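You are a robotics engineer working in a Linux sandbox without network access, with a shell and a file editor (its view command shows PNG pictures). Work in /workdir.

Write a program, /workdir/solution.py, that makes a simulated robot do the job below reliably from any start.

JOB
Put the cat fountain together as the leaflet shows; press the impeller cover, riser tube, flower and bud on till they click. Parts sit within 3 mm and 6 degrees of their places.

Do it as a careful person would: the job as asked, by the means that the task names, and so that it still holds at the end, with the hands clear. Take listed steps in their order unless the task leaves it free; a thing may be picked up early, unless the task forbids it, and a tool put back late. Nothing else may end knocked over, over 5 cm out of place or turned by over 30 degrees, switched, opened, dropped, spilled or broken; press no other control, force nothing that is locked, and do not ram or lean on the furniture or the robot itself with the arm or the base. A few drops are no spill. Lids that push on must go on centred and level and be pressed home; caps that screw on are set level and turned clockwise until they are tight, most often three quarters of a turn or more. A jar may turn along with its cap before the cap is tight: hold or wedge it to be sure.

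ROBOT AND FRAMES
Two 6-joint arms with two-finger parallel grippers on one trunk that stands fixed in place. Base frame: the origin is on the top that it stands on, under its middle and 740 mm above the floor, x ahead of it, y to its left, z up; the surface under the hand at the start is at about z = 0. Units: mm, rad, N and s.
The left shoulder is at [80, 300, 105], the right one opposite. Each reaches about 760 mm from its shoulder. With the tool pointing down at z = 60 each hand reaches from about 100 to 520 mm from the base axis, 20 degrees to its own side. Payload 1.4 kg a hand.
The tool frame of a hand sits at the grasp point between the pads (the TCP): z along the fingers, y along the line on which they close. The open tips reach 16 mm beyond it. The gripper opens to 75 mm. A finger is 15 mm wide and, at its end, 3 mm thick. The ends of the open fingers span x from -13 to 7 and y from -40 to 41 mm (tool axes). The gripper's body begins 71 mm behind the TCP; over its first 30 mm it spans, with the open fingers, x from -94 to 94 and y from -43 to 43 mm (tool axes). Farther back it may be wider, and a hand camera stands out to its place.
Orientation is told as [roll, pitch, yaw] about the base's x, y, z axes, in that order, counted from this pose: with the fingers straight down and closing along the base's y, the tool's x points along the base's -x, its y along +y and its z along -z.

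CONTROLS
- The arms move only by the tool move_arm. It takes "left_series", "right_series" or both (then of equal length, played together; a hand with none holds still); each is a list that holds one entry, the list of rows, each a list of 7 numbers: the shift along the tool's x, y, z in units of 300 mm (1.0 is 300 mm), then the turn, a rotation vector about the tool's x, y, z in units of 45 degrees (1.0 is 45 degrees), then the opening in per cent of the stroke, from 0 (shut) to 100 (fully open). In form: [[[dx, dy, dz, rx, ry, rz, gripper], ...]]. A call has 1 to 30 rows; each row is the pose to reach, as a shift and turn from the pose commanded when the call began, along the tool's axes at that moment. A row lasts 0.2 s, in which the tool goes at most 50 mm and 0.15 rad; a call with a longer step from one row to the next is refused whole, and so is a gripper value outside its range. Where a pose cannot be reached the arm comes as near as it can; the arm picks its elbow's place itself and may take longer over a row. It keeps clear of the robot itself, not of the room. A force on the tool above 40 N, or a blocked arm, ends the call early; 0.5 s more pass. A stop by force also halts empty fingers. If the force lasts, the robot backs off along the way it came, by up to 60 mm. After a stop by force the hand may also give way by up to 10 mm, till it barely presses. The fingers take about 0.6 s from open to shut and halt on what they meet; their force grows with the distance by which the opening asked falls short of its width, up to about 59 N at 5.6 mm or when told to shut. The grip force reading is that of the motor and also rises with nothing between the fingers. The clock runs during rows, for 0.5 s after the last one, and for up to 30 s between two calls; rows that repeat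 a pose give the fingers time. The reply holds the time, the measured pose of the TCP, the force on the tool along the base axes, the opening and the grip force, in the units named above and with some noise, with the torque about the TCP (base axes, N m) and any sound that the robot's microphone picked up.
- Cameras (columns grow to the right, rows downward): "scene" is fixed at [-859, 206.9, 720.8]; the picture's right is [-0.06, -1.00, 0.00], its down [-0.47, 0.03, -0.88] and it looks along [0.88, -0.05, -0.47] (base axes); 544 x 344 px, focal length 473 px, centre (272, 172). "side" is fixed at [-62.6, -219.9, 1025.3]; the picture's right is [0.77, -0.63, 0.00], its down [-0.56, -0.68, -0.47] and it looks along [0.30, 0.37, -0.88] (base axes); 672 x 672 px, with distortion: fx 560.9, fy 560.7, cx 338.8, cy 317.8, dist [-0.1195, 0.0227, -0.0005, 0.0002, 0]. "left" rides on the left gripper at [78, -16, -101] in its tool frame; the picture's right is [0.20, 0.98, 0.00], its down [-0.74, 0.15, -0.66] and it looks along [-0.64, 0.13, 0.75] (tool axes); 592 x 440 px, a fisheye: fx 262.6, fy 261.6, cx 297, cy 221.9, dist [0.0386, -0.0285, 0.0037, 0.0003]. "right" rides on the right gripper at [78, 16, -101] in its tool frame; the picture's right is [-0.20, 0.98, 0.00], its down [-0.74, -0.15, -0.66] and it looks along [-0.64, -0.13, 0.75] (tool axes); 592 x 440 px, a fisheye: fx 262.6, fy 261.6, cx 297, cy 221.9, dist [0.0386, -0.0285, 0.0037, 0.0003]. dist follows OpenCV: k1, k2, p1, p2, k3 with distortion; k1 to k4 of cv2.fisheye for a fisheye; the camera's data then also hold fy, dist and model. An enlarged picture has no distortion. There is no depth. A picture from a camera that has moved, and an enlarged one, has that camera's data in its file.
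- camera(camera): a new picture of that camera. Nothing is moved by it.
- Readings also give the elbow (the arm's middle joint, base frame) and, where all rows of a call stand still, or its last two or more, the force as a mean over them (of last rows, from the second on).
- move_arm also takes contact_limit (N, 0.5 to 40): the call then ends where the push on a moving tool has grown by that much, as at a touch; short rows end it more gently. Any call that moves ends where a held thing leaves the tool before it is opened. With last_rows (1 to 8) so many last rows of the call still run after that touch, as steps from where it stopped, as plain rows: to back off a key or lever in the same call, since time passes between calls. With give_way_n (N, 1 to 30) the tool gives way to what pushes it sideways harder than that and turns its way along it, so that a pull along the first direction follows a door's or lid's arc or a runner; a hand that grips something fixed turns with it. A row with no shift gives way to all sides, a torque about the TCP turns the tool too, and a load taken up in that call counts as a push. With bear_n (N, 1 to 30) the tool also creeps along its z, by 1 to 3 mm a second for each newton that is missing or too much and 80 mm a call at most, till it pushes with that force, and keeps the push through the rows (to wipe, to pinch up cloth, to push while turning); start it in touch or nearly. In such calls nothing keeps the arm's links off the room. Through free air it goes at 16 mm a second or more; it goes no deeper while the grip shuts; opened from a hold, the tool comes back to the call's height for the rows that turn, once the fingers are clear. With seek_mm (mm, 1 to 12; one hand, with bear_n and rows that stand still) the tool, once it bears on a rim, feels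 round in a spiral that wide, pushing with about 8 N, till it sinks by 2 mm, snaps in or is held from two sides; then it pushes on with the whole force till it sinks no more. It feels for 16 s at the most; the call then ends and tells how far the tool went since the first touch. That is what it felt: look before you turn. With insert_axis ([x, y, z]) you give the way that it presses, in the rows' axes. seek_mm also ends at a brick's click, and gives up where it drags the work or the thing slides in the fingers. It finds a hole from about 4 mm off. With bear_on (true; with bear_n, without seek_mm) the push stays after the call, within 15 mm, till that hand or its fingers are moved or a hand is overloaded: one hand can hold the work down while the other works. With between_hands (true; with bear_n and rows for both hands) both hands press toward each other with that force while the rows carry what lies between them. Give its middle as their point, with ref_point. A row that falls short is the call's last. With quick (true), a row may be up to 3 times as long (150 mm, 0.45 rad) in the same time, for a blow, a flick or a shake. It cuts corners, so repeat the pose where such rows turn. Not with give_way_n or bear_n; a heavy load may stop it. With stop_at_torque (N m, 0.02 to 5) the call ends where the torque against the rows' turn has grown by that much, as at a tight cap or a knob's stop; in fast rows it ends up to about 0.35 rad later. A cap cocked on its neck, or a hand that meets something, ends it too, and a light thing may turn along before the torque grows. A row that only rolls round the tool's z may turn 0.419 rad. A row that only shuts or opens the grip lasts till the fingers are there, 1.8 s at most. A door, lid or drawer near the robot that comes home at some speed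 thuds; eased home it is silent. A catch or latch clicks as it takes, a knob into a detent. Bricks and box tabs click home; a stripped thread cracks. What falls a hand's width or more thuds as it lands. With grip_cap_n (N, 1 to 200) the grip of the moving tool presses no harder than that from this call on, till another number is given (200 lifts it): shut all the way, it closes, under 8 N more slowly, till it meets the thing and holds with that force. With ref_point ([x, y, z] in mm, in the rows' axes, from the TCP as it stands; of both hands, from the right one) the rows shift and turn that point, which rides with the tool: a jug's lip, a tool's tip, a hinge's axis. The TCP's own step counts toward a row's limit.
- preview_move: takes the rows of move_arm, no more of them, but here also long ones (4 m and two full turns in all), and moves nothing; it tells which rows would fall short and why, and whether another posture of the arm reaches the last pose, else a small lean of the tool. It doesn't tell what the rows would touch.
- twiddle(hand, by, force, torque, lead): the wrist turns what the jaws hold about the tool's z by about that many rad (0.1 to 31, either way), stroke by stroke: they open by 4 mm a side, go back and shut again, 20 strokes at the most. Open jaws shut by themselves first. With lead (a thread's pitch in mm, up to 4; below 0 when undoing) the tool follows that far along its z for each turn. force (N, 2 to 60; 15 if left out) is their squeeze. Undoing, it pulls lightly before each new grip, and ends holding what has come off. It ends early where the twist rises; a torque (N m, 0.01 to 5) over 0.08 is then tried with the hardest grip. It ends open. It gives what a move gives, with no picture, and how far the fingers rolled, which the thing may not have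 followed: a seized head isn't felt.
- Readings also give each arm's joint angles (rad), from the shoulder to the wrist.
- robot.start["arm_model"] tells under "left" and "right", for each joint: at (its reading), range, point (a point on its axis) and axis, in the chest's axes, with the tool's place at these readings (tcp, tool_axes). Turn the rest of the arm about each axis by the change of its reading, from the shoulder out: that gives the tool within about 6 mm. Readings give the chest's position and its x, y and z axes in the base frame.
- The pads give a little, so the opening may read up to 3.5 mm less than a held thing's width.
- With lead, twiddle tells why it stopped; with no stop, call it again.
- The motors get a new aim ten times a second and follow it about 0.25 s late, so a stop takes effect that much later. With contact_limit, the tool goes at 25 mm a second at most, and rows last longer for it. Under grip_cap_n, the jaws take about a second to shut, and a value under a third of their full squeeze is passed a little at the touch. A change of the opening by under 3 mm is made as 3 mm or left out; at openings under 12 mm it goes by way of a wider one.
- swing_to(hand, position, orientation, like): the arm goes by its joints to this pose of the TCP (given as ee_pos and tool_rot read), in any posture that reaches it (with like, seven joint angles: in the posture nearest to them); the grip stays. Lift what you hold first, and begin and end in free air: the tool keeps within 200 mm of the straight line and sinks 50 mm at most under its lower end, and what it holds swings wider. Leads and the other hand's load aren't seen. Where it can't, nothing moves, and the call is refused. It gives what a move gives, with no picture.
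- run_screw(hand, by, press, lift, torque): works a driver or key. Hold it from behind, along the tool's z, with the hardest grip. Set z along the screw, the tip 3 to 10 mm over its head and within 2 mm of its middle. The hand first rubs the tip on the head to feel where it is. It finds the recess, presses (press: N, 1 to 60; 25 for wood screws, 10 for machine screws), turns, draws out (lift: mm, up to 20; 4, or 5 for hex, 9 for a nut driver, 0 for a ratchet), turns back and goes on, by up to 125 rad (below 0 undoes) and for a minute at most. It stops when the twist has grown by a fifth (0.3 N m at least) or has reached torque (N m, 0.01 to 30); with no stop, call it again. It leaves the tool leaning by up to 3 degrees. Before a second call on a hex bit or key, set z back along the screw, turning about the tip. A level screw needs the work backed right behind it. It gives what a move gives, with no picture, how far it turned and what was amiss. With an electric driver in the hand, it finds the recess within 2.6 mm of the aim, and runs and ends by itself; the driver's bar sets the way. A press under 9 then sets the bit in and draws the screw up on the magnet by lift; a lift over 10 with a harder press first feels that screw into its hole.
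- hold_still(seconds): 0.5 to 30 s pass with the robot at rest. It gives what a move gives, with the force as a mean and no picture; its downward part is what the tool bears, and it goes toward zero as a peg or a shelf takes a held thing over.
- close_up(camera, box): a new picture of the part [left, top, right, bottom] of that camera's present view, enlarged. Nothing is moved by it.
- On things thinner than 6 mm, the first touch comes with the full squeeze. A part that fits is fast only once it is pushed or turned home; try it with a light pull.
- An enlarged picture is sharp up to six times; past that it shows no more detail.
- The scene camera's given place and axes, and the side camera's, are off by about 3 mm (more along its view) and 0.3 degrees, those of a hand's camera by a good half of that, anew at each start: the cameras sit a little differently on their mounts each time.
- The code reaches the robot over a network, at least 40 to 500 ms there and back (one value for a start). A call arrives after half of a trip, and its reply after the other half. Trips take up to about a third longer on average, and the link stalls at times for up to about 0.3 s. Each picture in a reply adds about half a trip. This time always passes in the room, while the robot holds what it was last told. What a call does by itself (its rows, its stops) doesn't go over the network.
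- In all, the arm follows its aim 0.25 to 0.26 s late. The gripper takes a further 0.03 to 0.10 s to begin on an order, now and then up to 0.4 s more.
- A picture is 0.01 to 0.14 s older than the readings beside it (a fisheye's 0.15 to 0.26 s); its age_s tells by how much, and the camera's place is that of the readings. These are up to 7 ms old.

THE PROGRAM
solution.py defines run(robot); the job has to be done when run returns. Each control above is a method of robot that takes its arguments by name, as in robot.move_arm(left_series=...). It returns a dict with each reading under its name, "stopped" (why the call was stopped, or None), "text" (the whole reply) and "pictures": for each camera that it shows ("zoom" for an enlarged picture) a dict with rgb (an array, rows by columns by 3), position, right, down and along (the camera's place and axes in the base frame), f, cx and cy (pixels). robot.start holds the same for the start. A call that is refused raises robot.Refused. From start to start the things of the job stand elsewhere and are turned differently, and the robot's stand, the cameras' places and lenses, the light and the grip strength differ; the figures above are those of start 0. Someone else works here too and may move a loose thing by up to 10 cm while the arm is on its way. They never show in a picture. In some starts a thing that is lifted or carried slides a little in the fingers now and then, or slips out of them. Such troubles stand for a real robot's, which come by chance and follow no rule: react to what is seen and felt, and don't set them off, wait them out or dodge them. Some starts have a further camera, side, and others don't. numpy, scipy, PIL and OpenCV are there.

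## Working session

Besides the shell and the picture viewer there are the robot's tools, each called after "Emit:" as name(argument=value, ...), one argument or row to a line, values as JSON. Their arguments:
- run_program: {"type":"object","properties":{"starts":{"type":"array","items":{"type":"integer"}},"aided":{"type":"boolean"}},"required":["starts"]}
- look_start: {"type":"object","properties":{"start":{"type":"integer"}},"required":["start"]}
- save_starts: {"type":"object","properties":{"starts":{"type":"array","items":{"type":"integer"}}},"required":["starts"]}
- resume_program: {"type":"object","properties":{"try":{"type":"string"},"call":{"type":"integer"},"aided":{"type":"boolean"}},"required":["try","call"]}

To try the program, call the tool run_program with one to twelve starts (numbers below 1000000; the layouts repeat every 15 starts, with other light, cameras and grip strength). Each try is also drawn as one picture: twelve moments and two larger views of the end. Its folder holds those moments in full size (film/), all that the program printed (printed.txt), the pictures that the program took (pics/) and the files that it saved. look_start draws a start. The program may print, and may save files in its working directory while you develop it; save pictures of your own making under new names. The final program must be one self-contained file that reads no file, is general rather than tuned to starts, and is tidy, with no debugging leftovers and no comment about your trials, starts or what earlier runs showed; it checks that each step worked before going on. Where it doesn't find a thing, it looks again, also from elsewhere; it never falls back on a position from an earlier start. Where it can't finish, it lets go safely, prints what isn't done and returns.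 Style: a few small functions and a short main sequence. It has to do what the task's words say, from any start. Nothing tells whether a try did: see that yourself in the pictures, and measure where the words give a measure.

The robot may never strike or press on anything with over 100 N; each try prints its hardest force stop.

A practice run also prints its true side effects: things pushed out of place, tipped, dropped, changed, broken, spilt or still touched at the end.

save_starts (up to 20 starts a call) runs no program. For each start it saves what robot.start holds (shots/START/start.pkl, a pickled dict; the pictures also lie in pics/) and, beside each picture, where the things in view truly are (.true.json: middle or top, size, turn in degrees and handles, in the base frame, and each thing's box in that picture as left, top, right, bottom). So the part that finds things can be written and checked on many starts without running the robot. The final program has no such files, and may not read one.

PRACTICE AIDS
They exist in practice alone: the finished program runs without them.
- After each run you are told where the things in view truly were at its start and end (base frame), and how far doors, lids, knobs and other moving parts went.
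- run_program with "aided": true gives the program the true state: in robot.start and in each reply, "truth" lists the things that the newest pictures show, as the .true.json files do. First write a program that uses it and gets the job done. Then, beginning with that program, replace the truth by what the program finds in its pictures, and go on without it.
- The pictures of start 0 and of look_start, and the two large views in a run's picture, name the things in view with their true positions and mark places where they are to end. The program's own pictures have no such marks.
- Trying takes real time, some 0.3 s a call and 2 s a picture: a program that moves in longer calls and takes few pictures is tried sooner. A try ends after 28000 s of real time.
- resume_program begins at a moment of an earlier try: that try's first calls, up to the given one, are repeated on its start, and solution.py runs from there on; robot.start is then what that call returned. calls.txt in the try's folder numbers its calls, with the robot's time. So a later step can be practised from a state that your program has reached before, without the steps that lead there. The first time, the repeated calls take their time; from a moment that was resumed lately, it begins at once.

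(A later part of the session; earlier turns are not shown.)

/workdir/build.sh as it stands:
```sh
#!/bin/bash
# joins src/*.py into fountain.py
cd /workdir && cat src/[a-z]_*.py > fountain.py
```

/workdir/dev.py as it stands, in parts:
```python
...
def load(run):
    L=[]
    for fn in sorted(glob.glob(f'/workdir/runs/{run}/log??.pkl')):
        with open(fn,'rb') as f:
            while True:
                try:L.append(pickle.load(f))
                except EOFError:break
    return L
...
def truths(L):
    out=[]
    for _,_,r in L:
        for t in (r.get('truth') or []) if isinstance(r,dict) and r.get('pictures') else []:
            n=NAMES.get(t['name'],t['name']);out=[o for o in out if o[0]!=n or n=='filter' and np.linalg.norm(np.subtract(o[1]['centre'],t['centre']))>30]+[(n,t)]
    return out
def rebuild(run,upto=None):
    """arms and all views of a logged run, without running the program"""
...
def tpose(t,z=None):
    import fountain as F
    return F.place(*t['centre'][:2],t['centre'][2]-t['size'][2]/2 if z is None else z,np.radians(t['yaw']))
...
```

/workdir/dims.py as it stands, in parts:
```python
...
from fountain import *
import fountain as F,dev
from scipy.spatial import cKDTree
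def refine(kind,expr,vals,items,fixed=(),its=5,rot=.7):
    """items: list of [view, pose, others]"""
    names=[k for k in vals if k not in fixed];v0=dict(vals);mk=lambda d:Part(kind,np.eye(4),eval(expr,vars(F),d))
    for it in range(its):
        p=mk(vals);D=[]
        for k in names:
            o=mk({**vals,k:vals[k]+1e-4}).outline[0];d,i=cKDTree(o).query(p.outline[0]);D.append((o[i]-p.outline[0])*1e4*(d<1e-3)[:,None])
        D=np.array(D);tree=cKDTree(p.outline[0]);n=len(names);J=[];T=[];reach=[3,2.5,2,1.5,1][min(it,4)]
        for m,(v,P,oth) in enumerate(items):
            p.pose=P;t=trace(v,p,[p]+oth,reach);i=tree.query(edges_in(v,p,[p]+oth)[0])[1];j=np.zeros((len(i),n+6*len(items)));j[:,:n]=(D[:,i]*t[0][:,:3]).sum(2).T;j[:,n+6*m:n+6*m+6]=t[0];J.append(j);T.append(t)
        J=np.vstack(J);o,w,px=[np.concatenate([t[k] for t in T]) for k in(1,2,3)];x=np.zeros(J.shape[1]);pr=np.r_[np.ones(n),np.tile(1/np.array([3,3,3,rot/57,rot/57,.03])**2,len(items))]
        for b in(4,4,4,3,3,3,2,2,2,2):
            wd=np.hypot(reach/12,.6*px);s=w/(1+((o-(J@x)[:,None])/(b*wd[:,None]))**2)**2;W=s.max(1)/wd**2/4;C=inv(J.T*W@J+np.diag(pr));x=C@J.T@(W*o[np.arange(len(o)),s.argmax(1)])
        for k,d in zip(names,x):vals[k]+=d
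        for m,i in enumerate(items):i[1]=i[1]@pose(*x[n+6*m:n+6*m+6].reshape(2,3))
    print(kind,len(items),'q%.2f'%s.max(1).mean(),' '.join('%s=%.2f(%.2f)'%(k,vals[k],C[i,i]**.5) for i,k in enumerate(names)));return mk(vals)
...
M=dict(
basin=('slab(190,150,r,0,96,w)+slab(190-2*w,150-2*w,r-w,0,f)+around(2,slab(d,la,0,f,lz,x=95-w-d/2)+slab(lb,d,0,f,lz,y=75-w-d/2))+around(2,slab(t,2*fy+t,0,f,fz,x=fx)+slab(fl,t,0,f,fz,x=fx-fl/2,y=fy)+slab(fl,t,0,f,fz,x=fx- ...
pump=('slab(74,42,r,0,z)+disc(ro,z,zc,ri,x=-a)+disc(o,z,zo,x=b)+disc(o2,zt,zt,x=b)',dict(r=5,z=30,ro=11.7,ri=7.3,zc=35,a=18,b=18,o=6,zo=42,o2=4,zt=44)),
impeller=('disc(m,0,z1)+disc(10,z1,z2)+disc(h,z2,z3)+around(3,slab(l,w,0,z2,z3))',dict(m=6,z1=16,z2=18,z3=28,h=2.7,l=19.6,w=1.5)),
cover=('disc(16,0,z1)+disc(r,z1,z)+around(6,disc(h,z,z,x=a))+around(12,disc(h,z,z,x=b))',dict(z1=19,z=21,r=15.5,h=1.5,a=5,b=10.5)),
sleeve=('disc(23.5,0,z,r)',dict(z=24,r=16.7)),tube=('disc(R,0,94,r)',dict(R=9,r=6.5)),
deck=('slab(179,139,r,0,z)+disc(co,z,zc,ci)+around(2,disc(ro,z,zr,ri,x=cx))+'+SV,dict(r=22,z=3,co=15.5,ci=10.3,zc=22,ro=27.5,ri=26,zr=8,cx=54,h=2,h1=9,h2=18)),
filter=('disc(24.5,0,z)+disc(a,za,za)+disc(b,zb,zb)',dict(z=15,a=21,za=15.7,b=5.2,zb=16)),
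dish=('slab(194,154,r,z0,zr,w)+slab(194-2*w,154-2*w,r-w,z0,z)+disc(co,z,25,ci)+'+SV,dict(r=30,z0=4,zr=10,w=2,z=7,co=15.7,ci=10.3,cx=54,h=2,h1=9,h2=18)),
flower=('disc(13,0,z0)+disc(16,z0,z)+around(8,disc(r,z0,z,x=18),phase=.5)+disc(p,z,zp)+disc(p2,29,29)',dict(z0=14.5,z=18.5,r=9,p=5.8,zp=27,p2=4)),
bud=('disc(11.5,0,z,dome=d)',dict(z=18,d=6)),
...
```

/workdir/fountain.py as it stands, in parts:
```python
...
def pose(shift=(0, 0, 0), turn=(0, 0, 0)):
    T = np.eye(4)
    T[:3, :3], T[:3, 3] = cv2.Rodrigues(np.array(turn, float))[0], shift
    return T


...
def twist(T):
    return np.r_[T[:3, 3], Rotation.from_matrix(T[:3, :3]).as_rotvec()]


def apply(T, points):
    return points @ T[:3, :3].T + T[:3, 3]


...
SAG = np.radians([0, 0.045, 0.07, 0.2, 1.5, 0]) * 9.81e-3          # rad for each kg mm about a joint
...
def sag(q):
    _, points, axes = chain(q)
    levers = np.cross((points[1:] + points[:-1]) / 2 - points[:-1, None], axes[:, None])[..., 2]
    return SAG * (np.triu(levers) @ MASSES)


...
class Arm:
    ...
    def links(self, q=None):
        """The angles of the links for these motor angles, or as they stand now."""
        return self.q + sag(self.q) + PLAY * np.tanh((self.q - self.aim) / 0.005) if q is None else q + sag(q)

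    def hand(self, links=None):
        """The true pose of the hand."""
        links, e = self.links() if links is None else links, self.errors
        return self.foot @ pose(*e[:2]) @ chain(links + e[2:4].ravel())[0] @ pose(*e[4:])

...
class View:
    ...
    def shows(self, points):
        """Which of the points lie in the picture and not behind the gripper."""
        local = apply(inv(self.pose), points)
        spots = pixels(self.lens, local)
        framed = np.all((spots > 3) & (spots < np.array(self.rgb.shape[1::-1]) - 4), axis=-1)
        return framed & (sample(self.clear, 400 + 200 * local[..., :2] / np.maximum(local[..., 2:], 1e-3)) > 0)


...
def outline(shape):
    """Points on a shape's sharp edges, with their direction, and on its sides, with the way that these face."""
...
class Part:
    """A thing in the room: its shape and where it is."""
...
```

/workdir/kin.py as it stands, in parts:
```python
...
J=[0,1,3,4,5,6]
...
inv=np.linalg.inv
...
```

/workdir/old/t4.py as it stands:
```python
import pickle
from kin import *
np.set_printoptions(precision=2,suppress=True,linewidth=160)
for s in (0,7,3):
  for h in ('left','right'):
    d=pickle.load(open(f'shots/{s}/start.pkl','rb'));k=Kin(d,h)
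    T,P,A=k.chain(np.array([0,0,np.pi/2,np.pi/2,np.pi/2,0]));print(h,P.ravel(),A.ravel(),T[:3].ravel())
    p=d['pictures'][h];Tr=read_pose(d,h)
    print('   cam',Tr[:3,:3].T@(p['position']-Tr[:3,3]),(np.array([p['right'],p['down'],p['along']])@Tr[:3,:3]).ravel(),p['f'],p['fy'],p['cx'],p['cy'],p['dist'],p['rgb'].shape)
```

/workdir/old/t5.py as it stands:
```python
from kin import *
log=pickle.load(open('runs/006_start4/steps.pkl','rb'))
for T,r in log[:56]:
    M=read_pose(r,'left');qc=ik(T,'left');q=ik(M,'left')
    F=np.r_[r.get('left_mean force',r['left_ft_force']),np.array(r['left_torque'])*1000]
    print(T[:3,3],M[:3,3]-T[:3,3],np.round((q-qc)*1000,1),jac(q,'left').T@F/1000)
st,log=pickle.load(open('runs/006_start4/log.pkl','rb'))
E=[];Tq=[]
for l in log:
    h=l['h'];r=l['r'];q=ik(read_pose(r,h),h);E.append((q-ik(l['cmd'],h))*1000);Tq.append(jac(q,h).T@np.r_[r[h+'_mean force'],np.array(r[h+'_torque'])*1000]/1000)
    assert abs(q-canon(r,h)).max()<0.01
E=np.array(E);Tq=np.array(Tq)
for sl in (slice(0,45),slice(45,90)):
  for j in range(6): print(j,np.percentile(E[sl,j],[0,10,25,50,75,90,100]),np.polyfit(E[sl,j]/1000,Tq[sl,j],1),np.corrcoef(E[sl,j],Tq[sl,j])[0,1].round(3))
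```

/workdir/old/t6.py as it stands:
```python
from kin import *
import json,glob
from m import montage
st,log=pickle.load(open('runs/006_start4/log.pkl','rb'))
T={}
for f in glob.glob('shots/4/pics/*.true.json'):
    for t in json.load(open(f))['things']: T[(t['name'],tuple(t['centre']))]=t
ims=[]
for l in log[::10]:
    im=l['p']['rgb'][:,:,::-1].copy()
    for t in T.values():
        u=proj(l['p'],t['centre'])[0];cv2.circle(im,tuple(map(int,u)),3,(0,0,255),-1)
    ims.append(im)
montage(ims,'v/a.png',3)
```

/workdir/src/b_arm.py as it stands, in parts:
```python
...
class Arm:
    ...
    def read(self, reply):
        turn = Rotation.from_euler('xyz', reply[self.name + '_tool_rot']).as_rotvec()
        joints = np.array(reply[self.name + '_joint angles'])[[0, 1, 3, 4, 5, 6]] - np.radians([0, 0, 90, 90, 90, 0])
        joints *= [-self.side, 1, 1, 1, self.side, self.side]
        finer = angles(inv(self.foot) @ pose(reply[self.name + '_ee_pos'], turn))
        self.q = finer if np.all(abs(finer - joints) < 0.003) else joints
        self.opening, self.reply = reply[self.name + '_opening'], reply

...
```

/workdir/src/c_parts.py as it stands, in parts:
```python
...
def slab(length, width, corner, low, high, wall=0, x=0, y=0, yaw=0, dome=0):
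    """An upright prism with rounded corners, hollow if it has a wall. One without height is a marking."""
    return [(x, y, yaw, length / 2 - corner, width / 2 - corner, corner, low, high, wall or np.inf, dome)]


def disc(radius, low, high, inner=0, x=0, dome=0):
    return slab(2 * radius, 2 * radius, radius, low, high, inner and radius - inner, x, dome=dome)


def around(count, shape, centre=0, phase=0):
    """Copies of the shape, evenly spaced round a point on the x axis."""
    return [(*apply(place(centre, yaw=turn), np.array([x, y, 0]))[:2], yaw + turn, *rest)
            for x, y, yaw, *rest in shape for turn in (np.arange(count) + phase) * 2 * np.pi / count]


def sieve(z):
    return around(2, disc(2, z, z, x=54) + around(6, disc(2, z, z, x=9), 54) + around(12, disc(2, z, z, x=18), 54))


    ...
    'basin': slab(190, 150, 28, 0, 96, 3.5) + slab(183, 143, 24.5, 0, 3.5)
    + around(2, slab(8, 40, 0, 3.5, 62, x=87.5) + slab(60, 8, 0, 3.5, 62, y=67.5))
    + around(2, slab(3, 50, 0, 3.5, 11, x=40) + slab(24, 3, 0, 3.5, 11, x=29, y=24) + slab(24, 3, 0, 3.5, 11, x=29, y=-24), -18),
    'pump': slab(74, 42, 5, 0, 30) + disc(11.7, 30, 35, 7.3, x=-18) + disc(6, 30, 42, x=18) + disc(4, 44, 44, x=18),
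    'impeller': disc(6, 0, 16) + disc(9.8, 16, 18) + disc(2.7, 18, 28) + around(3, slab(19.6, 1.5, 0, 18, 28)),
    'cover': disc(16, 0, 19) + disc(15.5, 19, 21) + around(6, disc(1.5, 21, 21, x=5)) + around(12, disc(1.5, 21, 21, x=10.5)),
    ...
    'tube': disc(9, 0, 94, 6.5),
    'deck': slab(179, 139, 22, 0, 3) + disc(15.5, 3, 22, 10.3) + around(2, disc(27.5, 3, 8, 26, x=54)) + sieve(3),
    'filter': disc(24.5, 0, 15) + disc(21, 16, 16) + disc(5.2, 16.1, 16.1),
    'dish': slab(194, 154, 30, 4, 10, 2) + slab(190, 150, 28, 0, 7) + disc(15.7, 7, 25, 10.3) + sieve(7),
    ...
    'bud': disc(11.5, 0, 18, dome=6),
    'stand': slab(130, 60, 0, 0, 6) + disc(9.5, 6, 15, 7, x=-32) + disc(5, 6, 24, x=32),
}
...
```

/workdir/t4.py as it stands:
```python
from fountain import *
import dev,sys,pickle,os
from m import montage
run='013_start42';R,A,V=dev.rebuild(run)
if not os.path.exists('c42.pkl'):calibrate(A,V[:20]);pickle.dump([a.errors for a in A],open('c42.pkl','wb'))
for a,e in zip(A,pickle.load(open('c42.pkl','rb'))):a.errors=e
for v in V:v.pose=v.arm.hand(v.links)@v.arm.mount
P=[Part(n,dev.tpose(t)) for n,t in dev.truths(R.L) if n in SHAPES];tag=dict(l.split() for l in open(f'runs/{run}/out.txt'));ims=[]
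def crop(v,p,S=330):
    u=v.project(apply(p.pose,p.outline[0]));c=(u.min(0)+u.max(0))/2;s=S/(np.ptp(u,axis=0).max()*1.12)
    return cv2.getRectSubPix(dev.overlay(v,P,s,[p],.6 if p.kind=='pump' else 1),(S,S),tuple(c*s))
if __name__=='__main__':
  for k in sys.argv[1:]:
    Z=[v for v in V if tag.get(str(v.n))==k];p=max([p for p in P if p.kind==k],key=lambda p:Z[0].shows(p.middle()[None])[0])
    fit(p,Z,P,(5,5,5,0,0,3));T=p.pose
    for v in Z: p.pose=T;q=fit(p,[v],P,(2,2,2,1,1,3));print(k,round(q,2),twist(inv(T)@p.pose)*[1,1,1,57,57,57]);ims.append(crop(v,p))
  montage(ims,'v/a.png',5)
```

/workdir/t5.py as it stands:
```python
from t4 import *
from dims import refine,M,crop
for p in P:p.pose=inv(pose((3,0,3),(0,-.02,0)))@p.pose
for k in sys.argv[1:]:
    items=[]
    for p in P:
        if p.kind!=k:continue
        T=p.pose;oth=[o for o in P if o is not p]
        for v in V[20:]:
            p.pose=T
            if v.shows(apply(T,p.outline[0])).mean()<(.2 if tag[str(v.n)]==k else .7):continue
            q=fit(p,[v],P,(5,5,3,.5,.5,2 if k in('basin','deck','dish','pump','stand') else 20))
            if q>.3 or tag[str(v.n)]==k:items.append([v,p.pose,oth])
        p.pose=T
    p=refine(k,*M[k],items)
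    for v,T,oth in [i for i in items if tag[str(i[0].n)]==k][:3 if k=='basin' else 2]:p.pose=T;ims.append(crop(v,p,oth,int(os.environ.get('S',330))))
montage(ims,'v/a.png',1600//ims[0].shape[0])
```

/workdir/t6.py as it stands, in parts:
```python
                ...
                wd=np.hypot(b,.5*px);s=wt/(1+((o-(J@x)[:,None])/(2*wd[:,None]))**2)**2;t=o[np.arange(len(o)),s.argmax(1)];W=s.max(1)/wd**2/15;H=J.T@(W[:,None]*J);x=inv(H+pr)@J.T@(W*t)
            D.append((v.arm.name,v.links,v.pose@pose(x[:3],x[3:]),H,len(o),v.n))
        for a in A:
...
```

View /workdir/v/a.png

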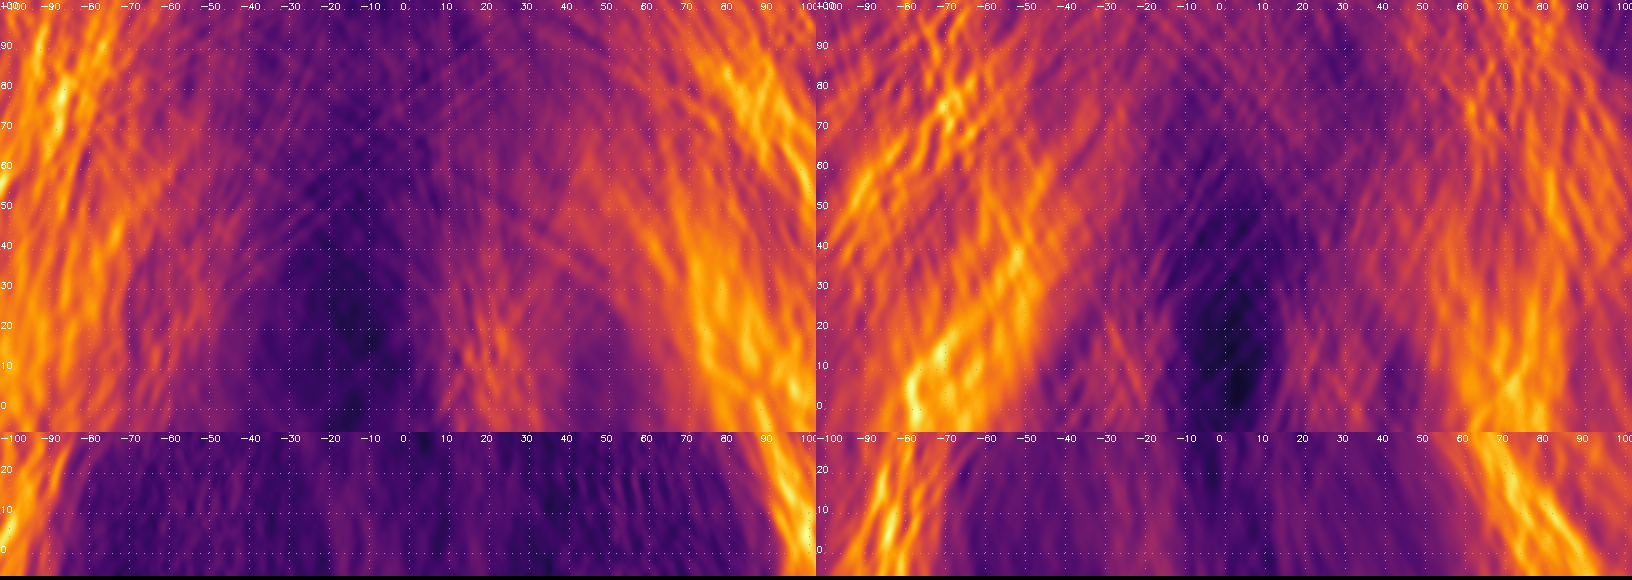

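```bash
cd /workdir && python3 - <<'E'
s=open('src/c_parts.py').read()
for a,b in [("slab(8, 40, 0, 3.5, 62, x=87.5) + slab(60, 8, 0, 3.5, 62, y=67.5)","slab(8, 80, 0, 3.5, 66, x=87.5) + slab(40, 8, 0, 3.5, 66, y=67.5)"),
("disc(11.7, 30, 35, 7.3, x=-18) + disc(6, 30, 42, x=18) + disc(4, 44, 44, x=18)","disc(11.8, 30, 35, 7.2, x=-16) + disc(6, 30, 42, x=20) + disc(4.5, 44, 44, x=20)"),
("disc(9.8, 16, 18) + disc(2.7, 18, 28) + around(3, slab(19.6,","disc(10, 16, 18) + disc(3, 18, 28) + around(3, slab(20,"),
("slab(179, 139, 22, 0, 3) + disc(15.5, 3, 22, 10.3) + around(2, disc(27.5, 3, 8, 26, x=54)) + sieve(3)","slab(179, 139, 24, 0, 4) + disc(16, 4, 22, 9.7) + around(2, disc(27.7, 4, 9, 25.5, x=54)) + sieve(4)"),
("disc(24.5, 0, 15) + disc(21, 16, 16) + disc(5.2, 16.1, 16.1)","disc(24.5, 0, 16) + disc(21.6, 16.2, 16.2) + disc(5.3, 16.3, 16.3)"),
("disc(9.5, 6, 15, 7, x=-32)","disc(10.8, 6, 14, 7.6, x=-32.5)")]:
    assert a in s,a;s=s.replace(a,b)
open('src/c_parts.py','w').write(s)
E
./build.sh; export OMP_NUM_THREADS=1; sed -i 's/v.pose@pose(x\[:3\],x\[3:\])/v.pose@inv(pose(x[:3],x[3:]))/' t6.py; time python3 t6.py; python3 ct.py
```

```text
30 l 0.9 [ 1.2 -1.  -1.1  0.1 -0.9  0.1  0.3  0.4 -0.4  0.1 -0.6 -0.8 -0.4  2.2 -0.8  0.   0.1  0.1]
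30 r 0.6 [ 3.4 -1.4 -1.2 -0.1 -1.1 -0.1 -0.3  0.5  0.   0.2  1.6  2.5  1.9 -3.  -4.2 -0.   0.3 -0. ]
31 l 0.7 [10.2 -1.7 -1.2 -0.  -1.3  0.   0.1  0.7  0.2  1.5  0.1 -1.8 -4.7  1.   2.1  0.2  0.1 -0.1]
31 r 0.9 [ 6.4  0.7 -2.5 -0.1 -1.3  0.   0.2  0.3 -0.1  0.9 -0.9 -0.8 -0.3 -0.9  1.5 -0.   0.2 -0.2]
32 l 0.7 [ 1.2  3.2 -0.5 -0.  -0.9  0.   0.1  0.6 -0.3 -0.1 -1.1  1.  -1.   0.2 -1.  -0.1  0.   0.1]
32 r 0.7 [ 2.4 -0.4 -4.5 -0.  -1.  -0.  -0.   0.3 -0.6  0.6  0.3  0.1  4.   0.5  0.4 -0.1  0.2  0.1]
33 l 0.7 [ 4.9  0.4 -3.3 -0.1 -1.6 -0.1 -0.4  1.3 -1.1  1.3  1.2  1.6 -0.3  0.  -0.8 -0.1 -0.1  0.2]
33 r 0.6 [18.5 -2.1 -8.3 -0.2 -0.6  0.   0.1 -0.3 -0.8  4.8  0.2 -0.1  1.1 -0.2 -0.2 -0.3  0.1 -0. ]
34 l 1.3 [-3.6  3.9  0.3 -0.1 -0.8  0.   0.1  0.1  0.  -1.3  0.   6.2  1.2  1.  -1.9 -0.  -0.1  0.5]
34 r 0.8 [11.6 -2.9 -8.3 -0.2 -0.6 -0.1 -0.5 -0.3 -0.6  2.8  2.2 -0.7  2.3 -0.4  0.9 -0.1  0.2 -0.1]
35 l 0.9 [15.3 -0.8 -4.2 -0.1 -0.9 -0.2 -0.9  0.9 -1.   3.8  2.3 -1.2  0.4  2.4 -1.4 -0.   0.3  0.1]
35 r 0.6 [ 0.5  1.  -2.8 -0.1 -1.   0.   0.   0.  -0.3  0.  -0.5  0.2  0.7 -0.3  2.1 -0.   0.1 -0. ]
36 l 0.7 [-11.1   1.3   2.2   0.1  -0.4  -0.   -0.2   0.2  -0.3  -2.6   0.3   1.9  -0.6   0.1  -0.   -0.2  -0.1   0.2]
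36 r 0.9 [14.5 -3.1 -5.  -0.3 -0.7  0.1  0.3 -0.  -0.5  3.5 -0.8 -4.   1.9  0.4  1.1  0.1  0.3 -0.3]
37 l 0.7 [15.3 -2.1 -4.6  0.1 -0.5  0.1  0.2  0.1 -0.7  3.9 -0.2 -2.  -1.7  1.1  1.2 -0.1  0.2 -0.1]
37 r 0.8 [ 9.5 -0.6 -2.6 -0.1 -1.2  0.   0.1  0.6 -0.2  1.7  0.  -1.   3.6  0.6  0.  -0.1  0.3 -0. ]
38 l 1.0 [ 3.4 -2.3 -3.6 -0.2 -0.4  0.1  0.2 -0.  -1.   1.3 -0.5 -2.6 -3.9 -1.1  3.1  0.1 -0.1 -0.4]
38 r 0.6 [-5.5 -2.6 -0.1 -0.6 -0.9 -0.1 -0.5  0.5 -0.7 -1.1  2.   1.1  1.9 -0.2 -0.1  0.   0.   0.1]
39 l 0.9 [-7.8  0.5 -2.7 -0.  -0.7 -0.  -0.2 -0.2 -0.2 -2.3  1.1  3.3  0.4  0.6  1.5  0.1  0.2  0.3]
39 r 0.8 [-1.6 -3.   0.2 -0.2 -1.2 -0.1 -0.3  1.  -0.8 -0.2  1.1 -1.6  1.3  0.2 -2.5  0.1  0.2 -0.1]
40 l 1.8 [14.6  0.8 -5.5  0.1 -1.2  0.1  0.2  0.6 -0.8  3.4 -1.  -0.1  0.4  0.8 -1.   0.1  0.2  0.1]
40 r 0.9 [-8.4  1.2  0.6 -0.5 -1.2 -0.1 -0.5  0.9 -0.7 -2.   1.4  2.9 -1.6 -1.2  3.  -0.   0.2  0.1]
43 l 0.7 [-0.4 -2.3 -0.8 -0.2 -0.5 -0.1 -0.4  0.3 -0.5 -0.1  1.8  0.4 -0.2 -0.7  2.7 -0.2  0.2 -0. ]
43 r 1.0 [-13.4   0.3   0.   -0.2  -0.1  -0.   -0.1  -0.8   0.2  -3.4  -0.2  -0.3  -1.   -2.2   1.8  -0.2   0.2  -0.2]
44 l 1.0 [12.2  1.2 -6.4 -0.1 -1.3  0.1  0.3  0.6 -0.6  2.4 -1.1 -0.3  3.   1.4 -1.   0.1  0.1  0.1]
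44 r 0.7 [ 0.8 -3.4 -2.5 -0.5 -1.2 -0.1 -0.5  0.5 -0.6  0.1  1.6 -2.2  0.3  0.3  3.8 -0.2  0.  -0.2]
real	3m9.800s
user	3m9.545s
sys	0m0.152s
```

View /workdir/v/a.png

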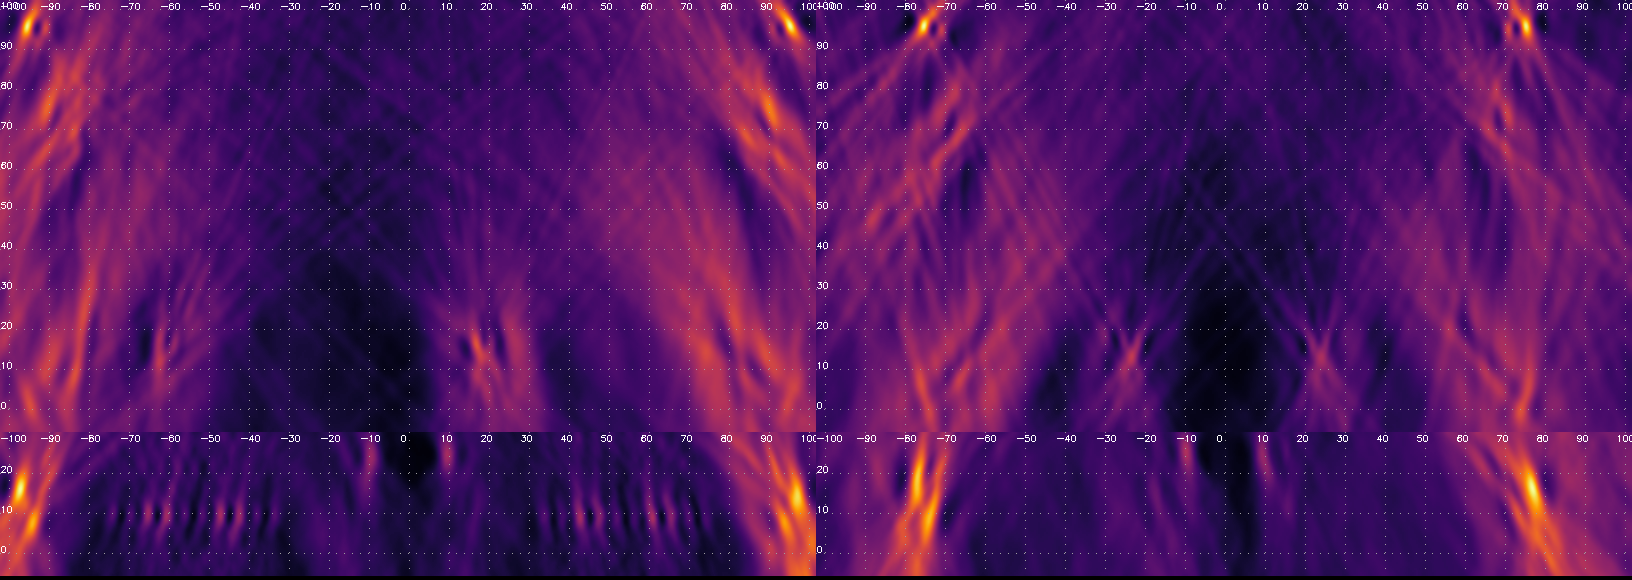

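```bash
cd /workdir && export OMP_NUM_THREADS=1 && python3 - <<'E'
s=open('dims.py').read()
s=s.replace("np.tile(1/np.array([3,3,3,rot/57,rot/57,.03])**2,len(items))","np.ravel([1/np.array([.5,.5,.3,.002,.002,.01] if i[0].lens.get('model')=='fisheye' else [3,3,3,rot/57,rot/57,.03])**2 for i in items])")
s=s.replace("x=C@J.T@(W*o[np.arange(len(o)),s.argmax(1)])","x=C@(J.T@(W*o[np.arange(len(o)),s.argmax(1)])-pr*np.r_[np.zeros(n),np.ravel([twist(inv(a)@i[1]) for a,i in zip(P0,items)])])").replace("    for it in range(its):","    P0=[i[1] for i in items]\n    for it in range(its):")
s=s.replace("dict(r=28,w=3.5,f=3.5,d=8,la=40,lb=60,lz=62,t=3,fx=40,fy=24,fz=11,fl=24,c=-18)","dict(r=28,w=3.7,f=5,d=6,la=80,lb=40,lz=72,t=3,fx=40,fy=24,fz=15,fl=26,c=-20)").replace("a=18,b=18,o=6,zo=42,o2=4,","a=16,b=20,o=6,zo=42,o2=4.5,").replace("z0=4,zr=10,w=2,z=7,co=15.7,ci=10.3","z0=6,zr=16,w=2,z=9,co=16,ci=9.7").replace("r=22,z=3,co=15.5,ci=10.3,zc=22,ro=27.5,ri=26,zr=8","r=24,z=4,co=16,ci=9.7,zc=22,ro=27.7,ri=25.5,zr=9")
s=s.replace("around(8,disc(r,z0,z,x=18),phase=.5)","around(8,disc(r,z0,z,x=27-r),phase=.5)").replace("dict(z0=14.5,z=18.5,r=9,p=5.8,zp=27,p2=4)","dict(z0=17,z=20,r=9.5,p=6,zp=27.5,p2=4.5)").replace("dict(z=15,a=21,za=15.7,b=5.2,zb=16)","dict(z=16,a=21.5,za=16.1,b=5.3,zb=16.2)")
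open('dims.py','w').write(s)
s=open('t5.py').read()
s=s.replace("for k in sys.argv[1:]:\n    items=[]","""import fountain as F
SV=[]
for rn,(D,E) in list(pickle.load(open('poses.pkl','rb')).items())[:8]:
    R2,A2,V2=dev.rebuild(rn);tr=dev.truths(R2.L[:1]+R2.L[45:0:-1])
    for v,d in zip(V2,D):v.pose=d[2];SV+=[(n,v,dev.tpose(t,6 if n=='tube' else 0)) for n,t in tr]
for k in sys.argv[1:]:
    items=[];P=[Part(k,p.pose,eval(M[k][0],vars(F),M[k][1])) if p.kind==k else p for p in P]""").replace("    p=refine(k,*M[k],items)","""    o=[p for p in P if p.kind==k][0].outline[0];n=len(items)
    items+=sorted([[v,T,[]] for n_,v,T in SV if n_==k and v.shows(apply(T,o)).mean()>.8],key=lambda i:norm(i[1][:3,3]-i[0].pose[:3,3]))[:24]
    p=refine(k,*M[k],items);items=items[:n]""")
open('t5.py','w').write(s)
E
cat > t8.py <<'E'
import fountain as F,dev,pickle
from fountain import *
from scipy.optimize import least_squares
O=pickle.load(open('poses.pkl','rb'));H=[];X=[];sets=[];S0=F.SAG.copy()
for run,(D,E) in O.items():
    R,A,V=dev.rebuild(run)
    for a,e in zip(A,E):
        q=np.array([0,.43,-.26,-.17,0,0]);T0=a.hand(q);a.errors=e*[[1],[1],[1],[1],[0],[0]];H.append((a.hand(a.links(q))-T0)[:3,3]);X.append((e*[[1],[57.3],[57.3],[57.3],[1],[57.3]]).ravel())
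        F.SAG=np.ones(6)*9.81e-3;sets.append((a,e,[(d[1],sag(d[1]),d[2],np.linalg.cholesky(inv(inv(d[3]+np.eye(6)*1e-6)+np.diag(np.array([.3,.3,.3,.001,.001,.001])**2))).T) for d in D if d[0]==a.name]));F.SAG=S0
print('home err',np.mean(H,0),np.std(H,0));print(np.mean(X,0),'\n',np.std(X,0))
sizes=np.array([20,20,20,.01,.02,.003,.02,.03,.03,.06,.06,.06,2,2,2,.003,.003,.003]);N=20;HH=np.zeros((N,N));g=np.zeros(N);c0=0
for a,e,D in sets:
    def f(x):
        a.errors=e+(x[:18]*sizes).reshape(6,3);y=x[18:];r=[]
        for l,gr,C,W in D:
            T=a.hand(l+y[:6]*gr+y[6:12]*l);d=(T[:3,3]-[400,300*a.side,120])/1000;T=pose(y[12:15]*d*1000+np.array([y[15]*d[2],y[19]*d[0],y[16]*d[0]])*1000)@T;T[:3,:3]=pose(turn=[y[17]*d[1],y[18]*d[0],0])[:3,:3]@T[:3,:3];r.append(W@twist(inv(C)@T@a.mount))
        return np.r_[np.ravel(r),a.errors.ravel()/sizes]
    r=f(np.zeros(18+N));J=np.array([f(1e-6*u)-r for u in np.eye(18+N)]).T*1e6;w=1/np.sqrt(1+(r/3)**2);J*=w[:,None];r*=w;Q=np.eye(len(r))-J[:,:18]@np.linalg.pinv(J[:,:18]);HH+=J[:,18:].T@Q@J[:,18:];g+=J[:,18:].T@Q@r;c0+=r@Q@r
print(c0)
for u in([1,2,3,4],[1,2,3,4,6,7,8,9,10,11],[1,2,3,4,12,13,14,15,16,17,18]):
    C=inv(HH[np.ix_(u,u)]);x=-C@g[u];print(u,round(c0+x@g[u]),np.degrees(x),np.degrees(np.sqrt(np.diag(C))))
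E
python3 t8.py; S=400 python3 t5.py basin dish pump flower bud; cp v/a.png v/b.png; python3 t5.py deck impeller cover sleeve tube filter stand
```

```text
home err [-0.32  0.08  0.59] [0.56 0.49 0.9 ]
[ 3.62 -0.59 -2.62 -0.14 -0.9  -0.02 -0.1   0.34 -0.47  0.74  0.4   0.07  0.33  0.11  0.4  -0.05  0.13  0.01] 
 [8.65 1.91 2.65 0.18 0.35 0.08 0.32 0.45 0.36 2.11 1.07 2.09 1.97 1.17 1.86 0.11 0.13 0.18]
1009.5880760312922
[1, 2, 3, 4] 984 [ 0.01 -0.01  0.14 -0.26] [0.01 0.03 0.05 0.08]
[1, 2, 3, 4, 6, 7, 8, 9, 10, 11] 934 [ 0.03 -0.06  0.06 -1.34 -0.04 -0.15  0.01 -0.1  -0.39 -0.  ] [0.05 0.07 0.08 0.2  0.01 0.33 0.05 0.13 0.06 0.  ]
[1, 2, 3, 4, 12, 13, 14, 15, 16, 17, 18] 968 [ 0.01  0.05  0.08 -0.35  0.08 -0.08 -0.19 -0.29  0.05 -0.19  0.53] [0.01 0.04 0.07 0.09 0.07 0.06 0.1  0.11 0.07 0.12 0.19]
basin 27 q0.68 r=29.26(0.12) w=4.06(0.04) f=8.67(0.12) d=6.75(0.07) la=87.23(0.18) lb=38.43(0.16) lz=65.72(0.12) t=3.03(0.06) fx=39.58(0.05) fy=23.52(0.04) fz=16.38(0.09) fl=27.36(0.10) c=-20.96(0.05)
dish 28 q0.66 r=31.66(0.13) z0=6.69(0.24) zr=15.88(0.09) w=0.05(0.03) z=9.48(0.09) co=15.71(0.05) ci=9.38(0.05) cx=54.03(0.04) h=1.73(0.03) h1=9.00(0.06) h2=18.03(0.05)
pump 29 q0.70 r=6.11(0.13) z=29.61(0.09) ro=11.71(0.03) ri=6.97(0.04) zc=35.06(0.10) a=15.06(0.05) b=20.82(0.06) o=6.06(0.03) zo=41.56(0.13) o2=3.79(0.07) zt=45.26(0.19)
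flower 27 q0.41 z0=18.07(0.10) z=18.19(0.10) r=25.80(0.03) p=4.23(0.06) zp=28.60(0.21) p2=4.32(0.08)
bud 26 q0.71 z=19.09(0.32) d=10.09(0.62)
deck 27 q0.70 r=23.73(0.17) z=4.08(0.11) co=15.69(0.04) ci=9.24(0.05) zc=21.44(0.14) ro=25.59(0.03) ri=25.59(0.03) zr=8.78(0.13) cx=54.00(0.03) h=1.88(0.02) h1=8.96(0.06) h2=17.98(0.04)
impeller 30 q0.66 m=4.95(0.07) z1=18.59(0.14) z2=18.61(0.14) z3=27.59(0.15) h=3.05(0.17) l=19.96(0.07) w=1.65(0.05)
cover 27 q0.74 z1=19.98(0.11) z=20.76(0.09) r=15.91(0.03) h=1.38(0.02) a=5.05(0.05) b=10.60(0.04)
sleeve 28 q0.86 z=22.97(0.08) r=16.63(0.03)
tube 31 q0.70 R=8.74(0.03) r=6.12(0.04)
filter 35 q0.70 z=15.21(0.09) a=20.96(0.02) za=16.17(0.08) b=5.22(0.02) zb=16.18(0.08)
stand 33 q0.62 z=5.04(0.10) ro=9.69(0.04) ri=7.10(0.05) zr=12.16(0.12) c=32.13(0.07)
```

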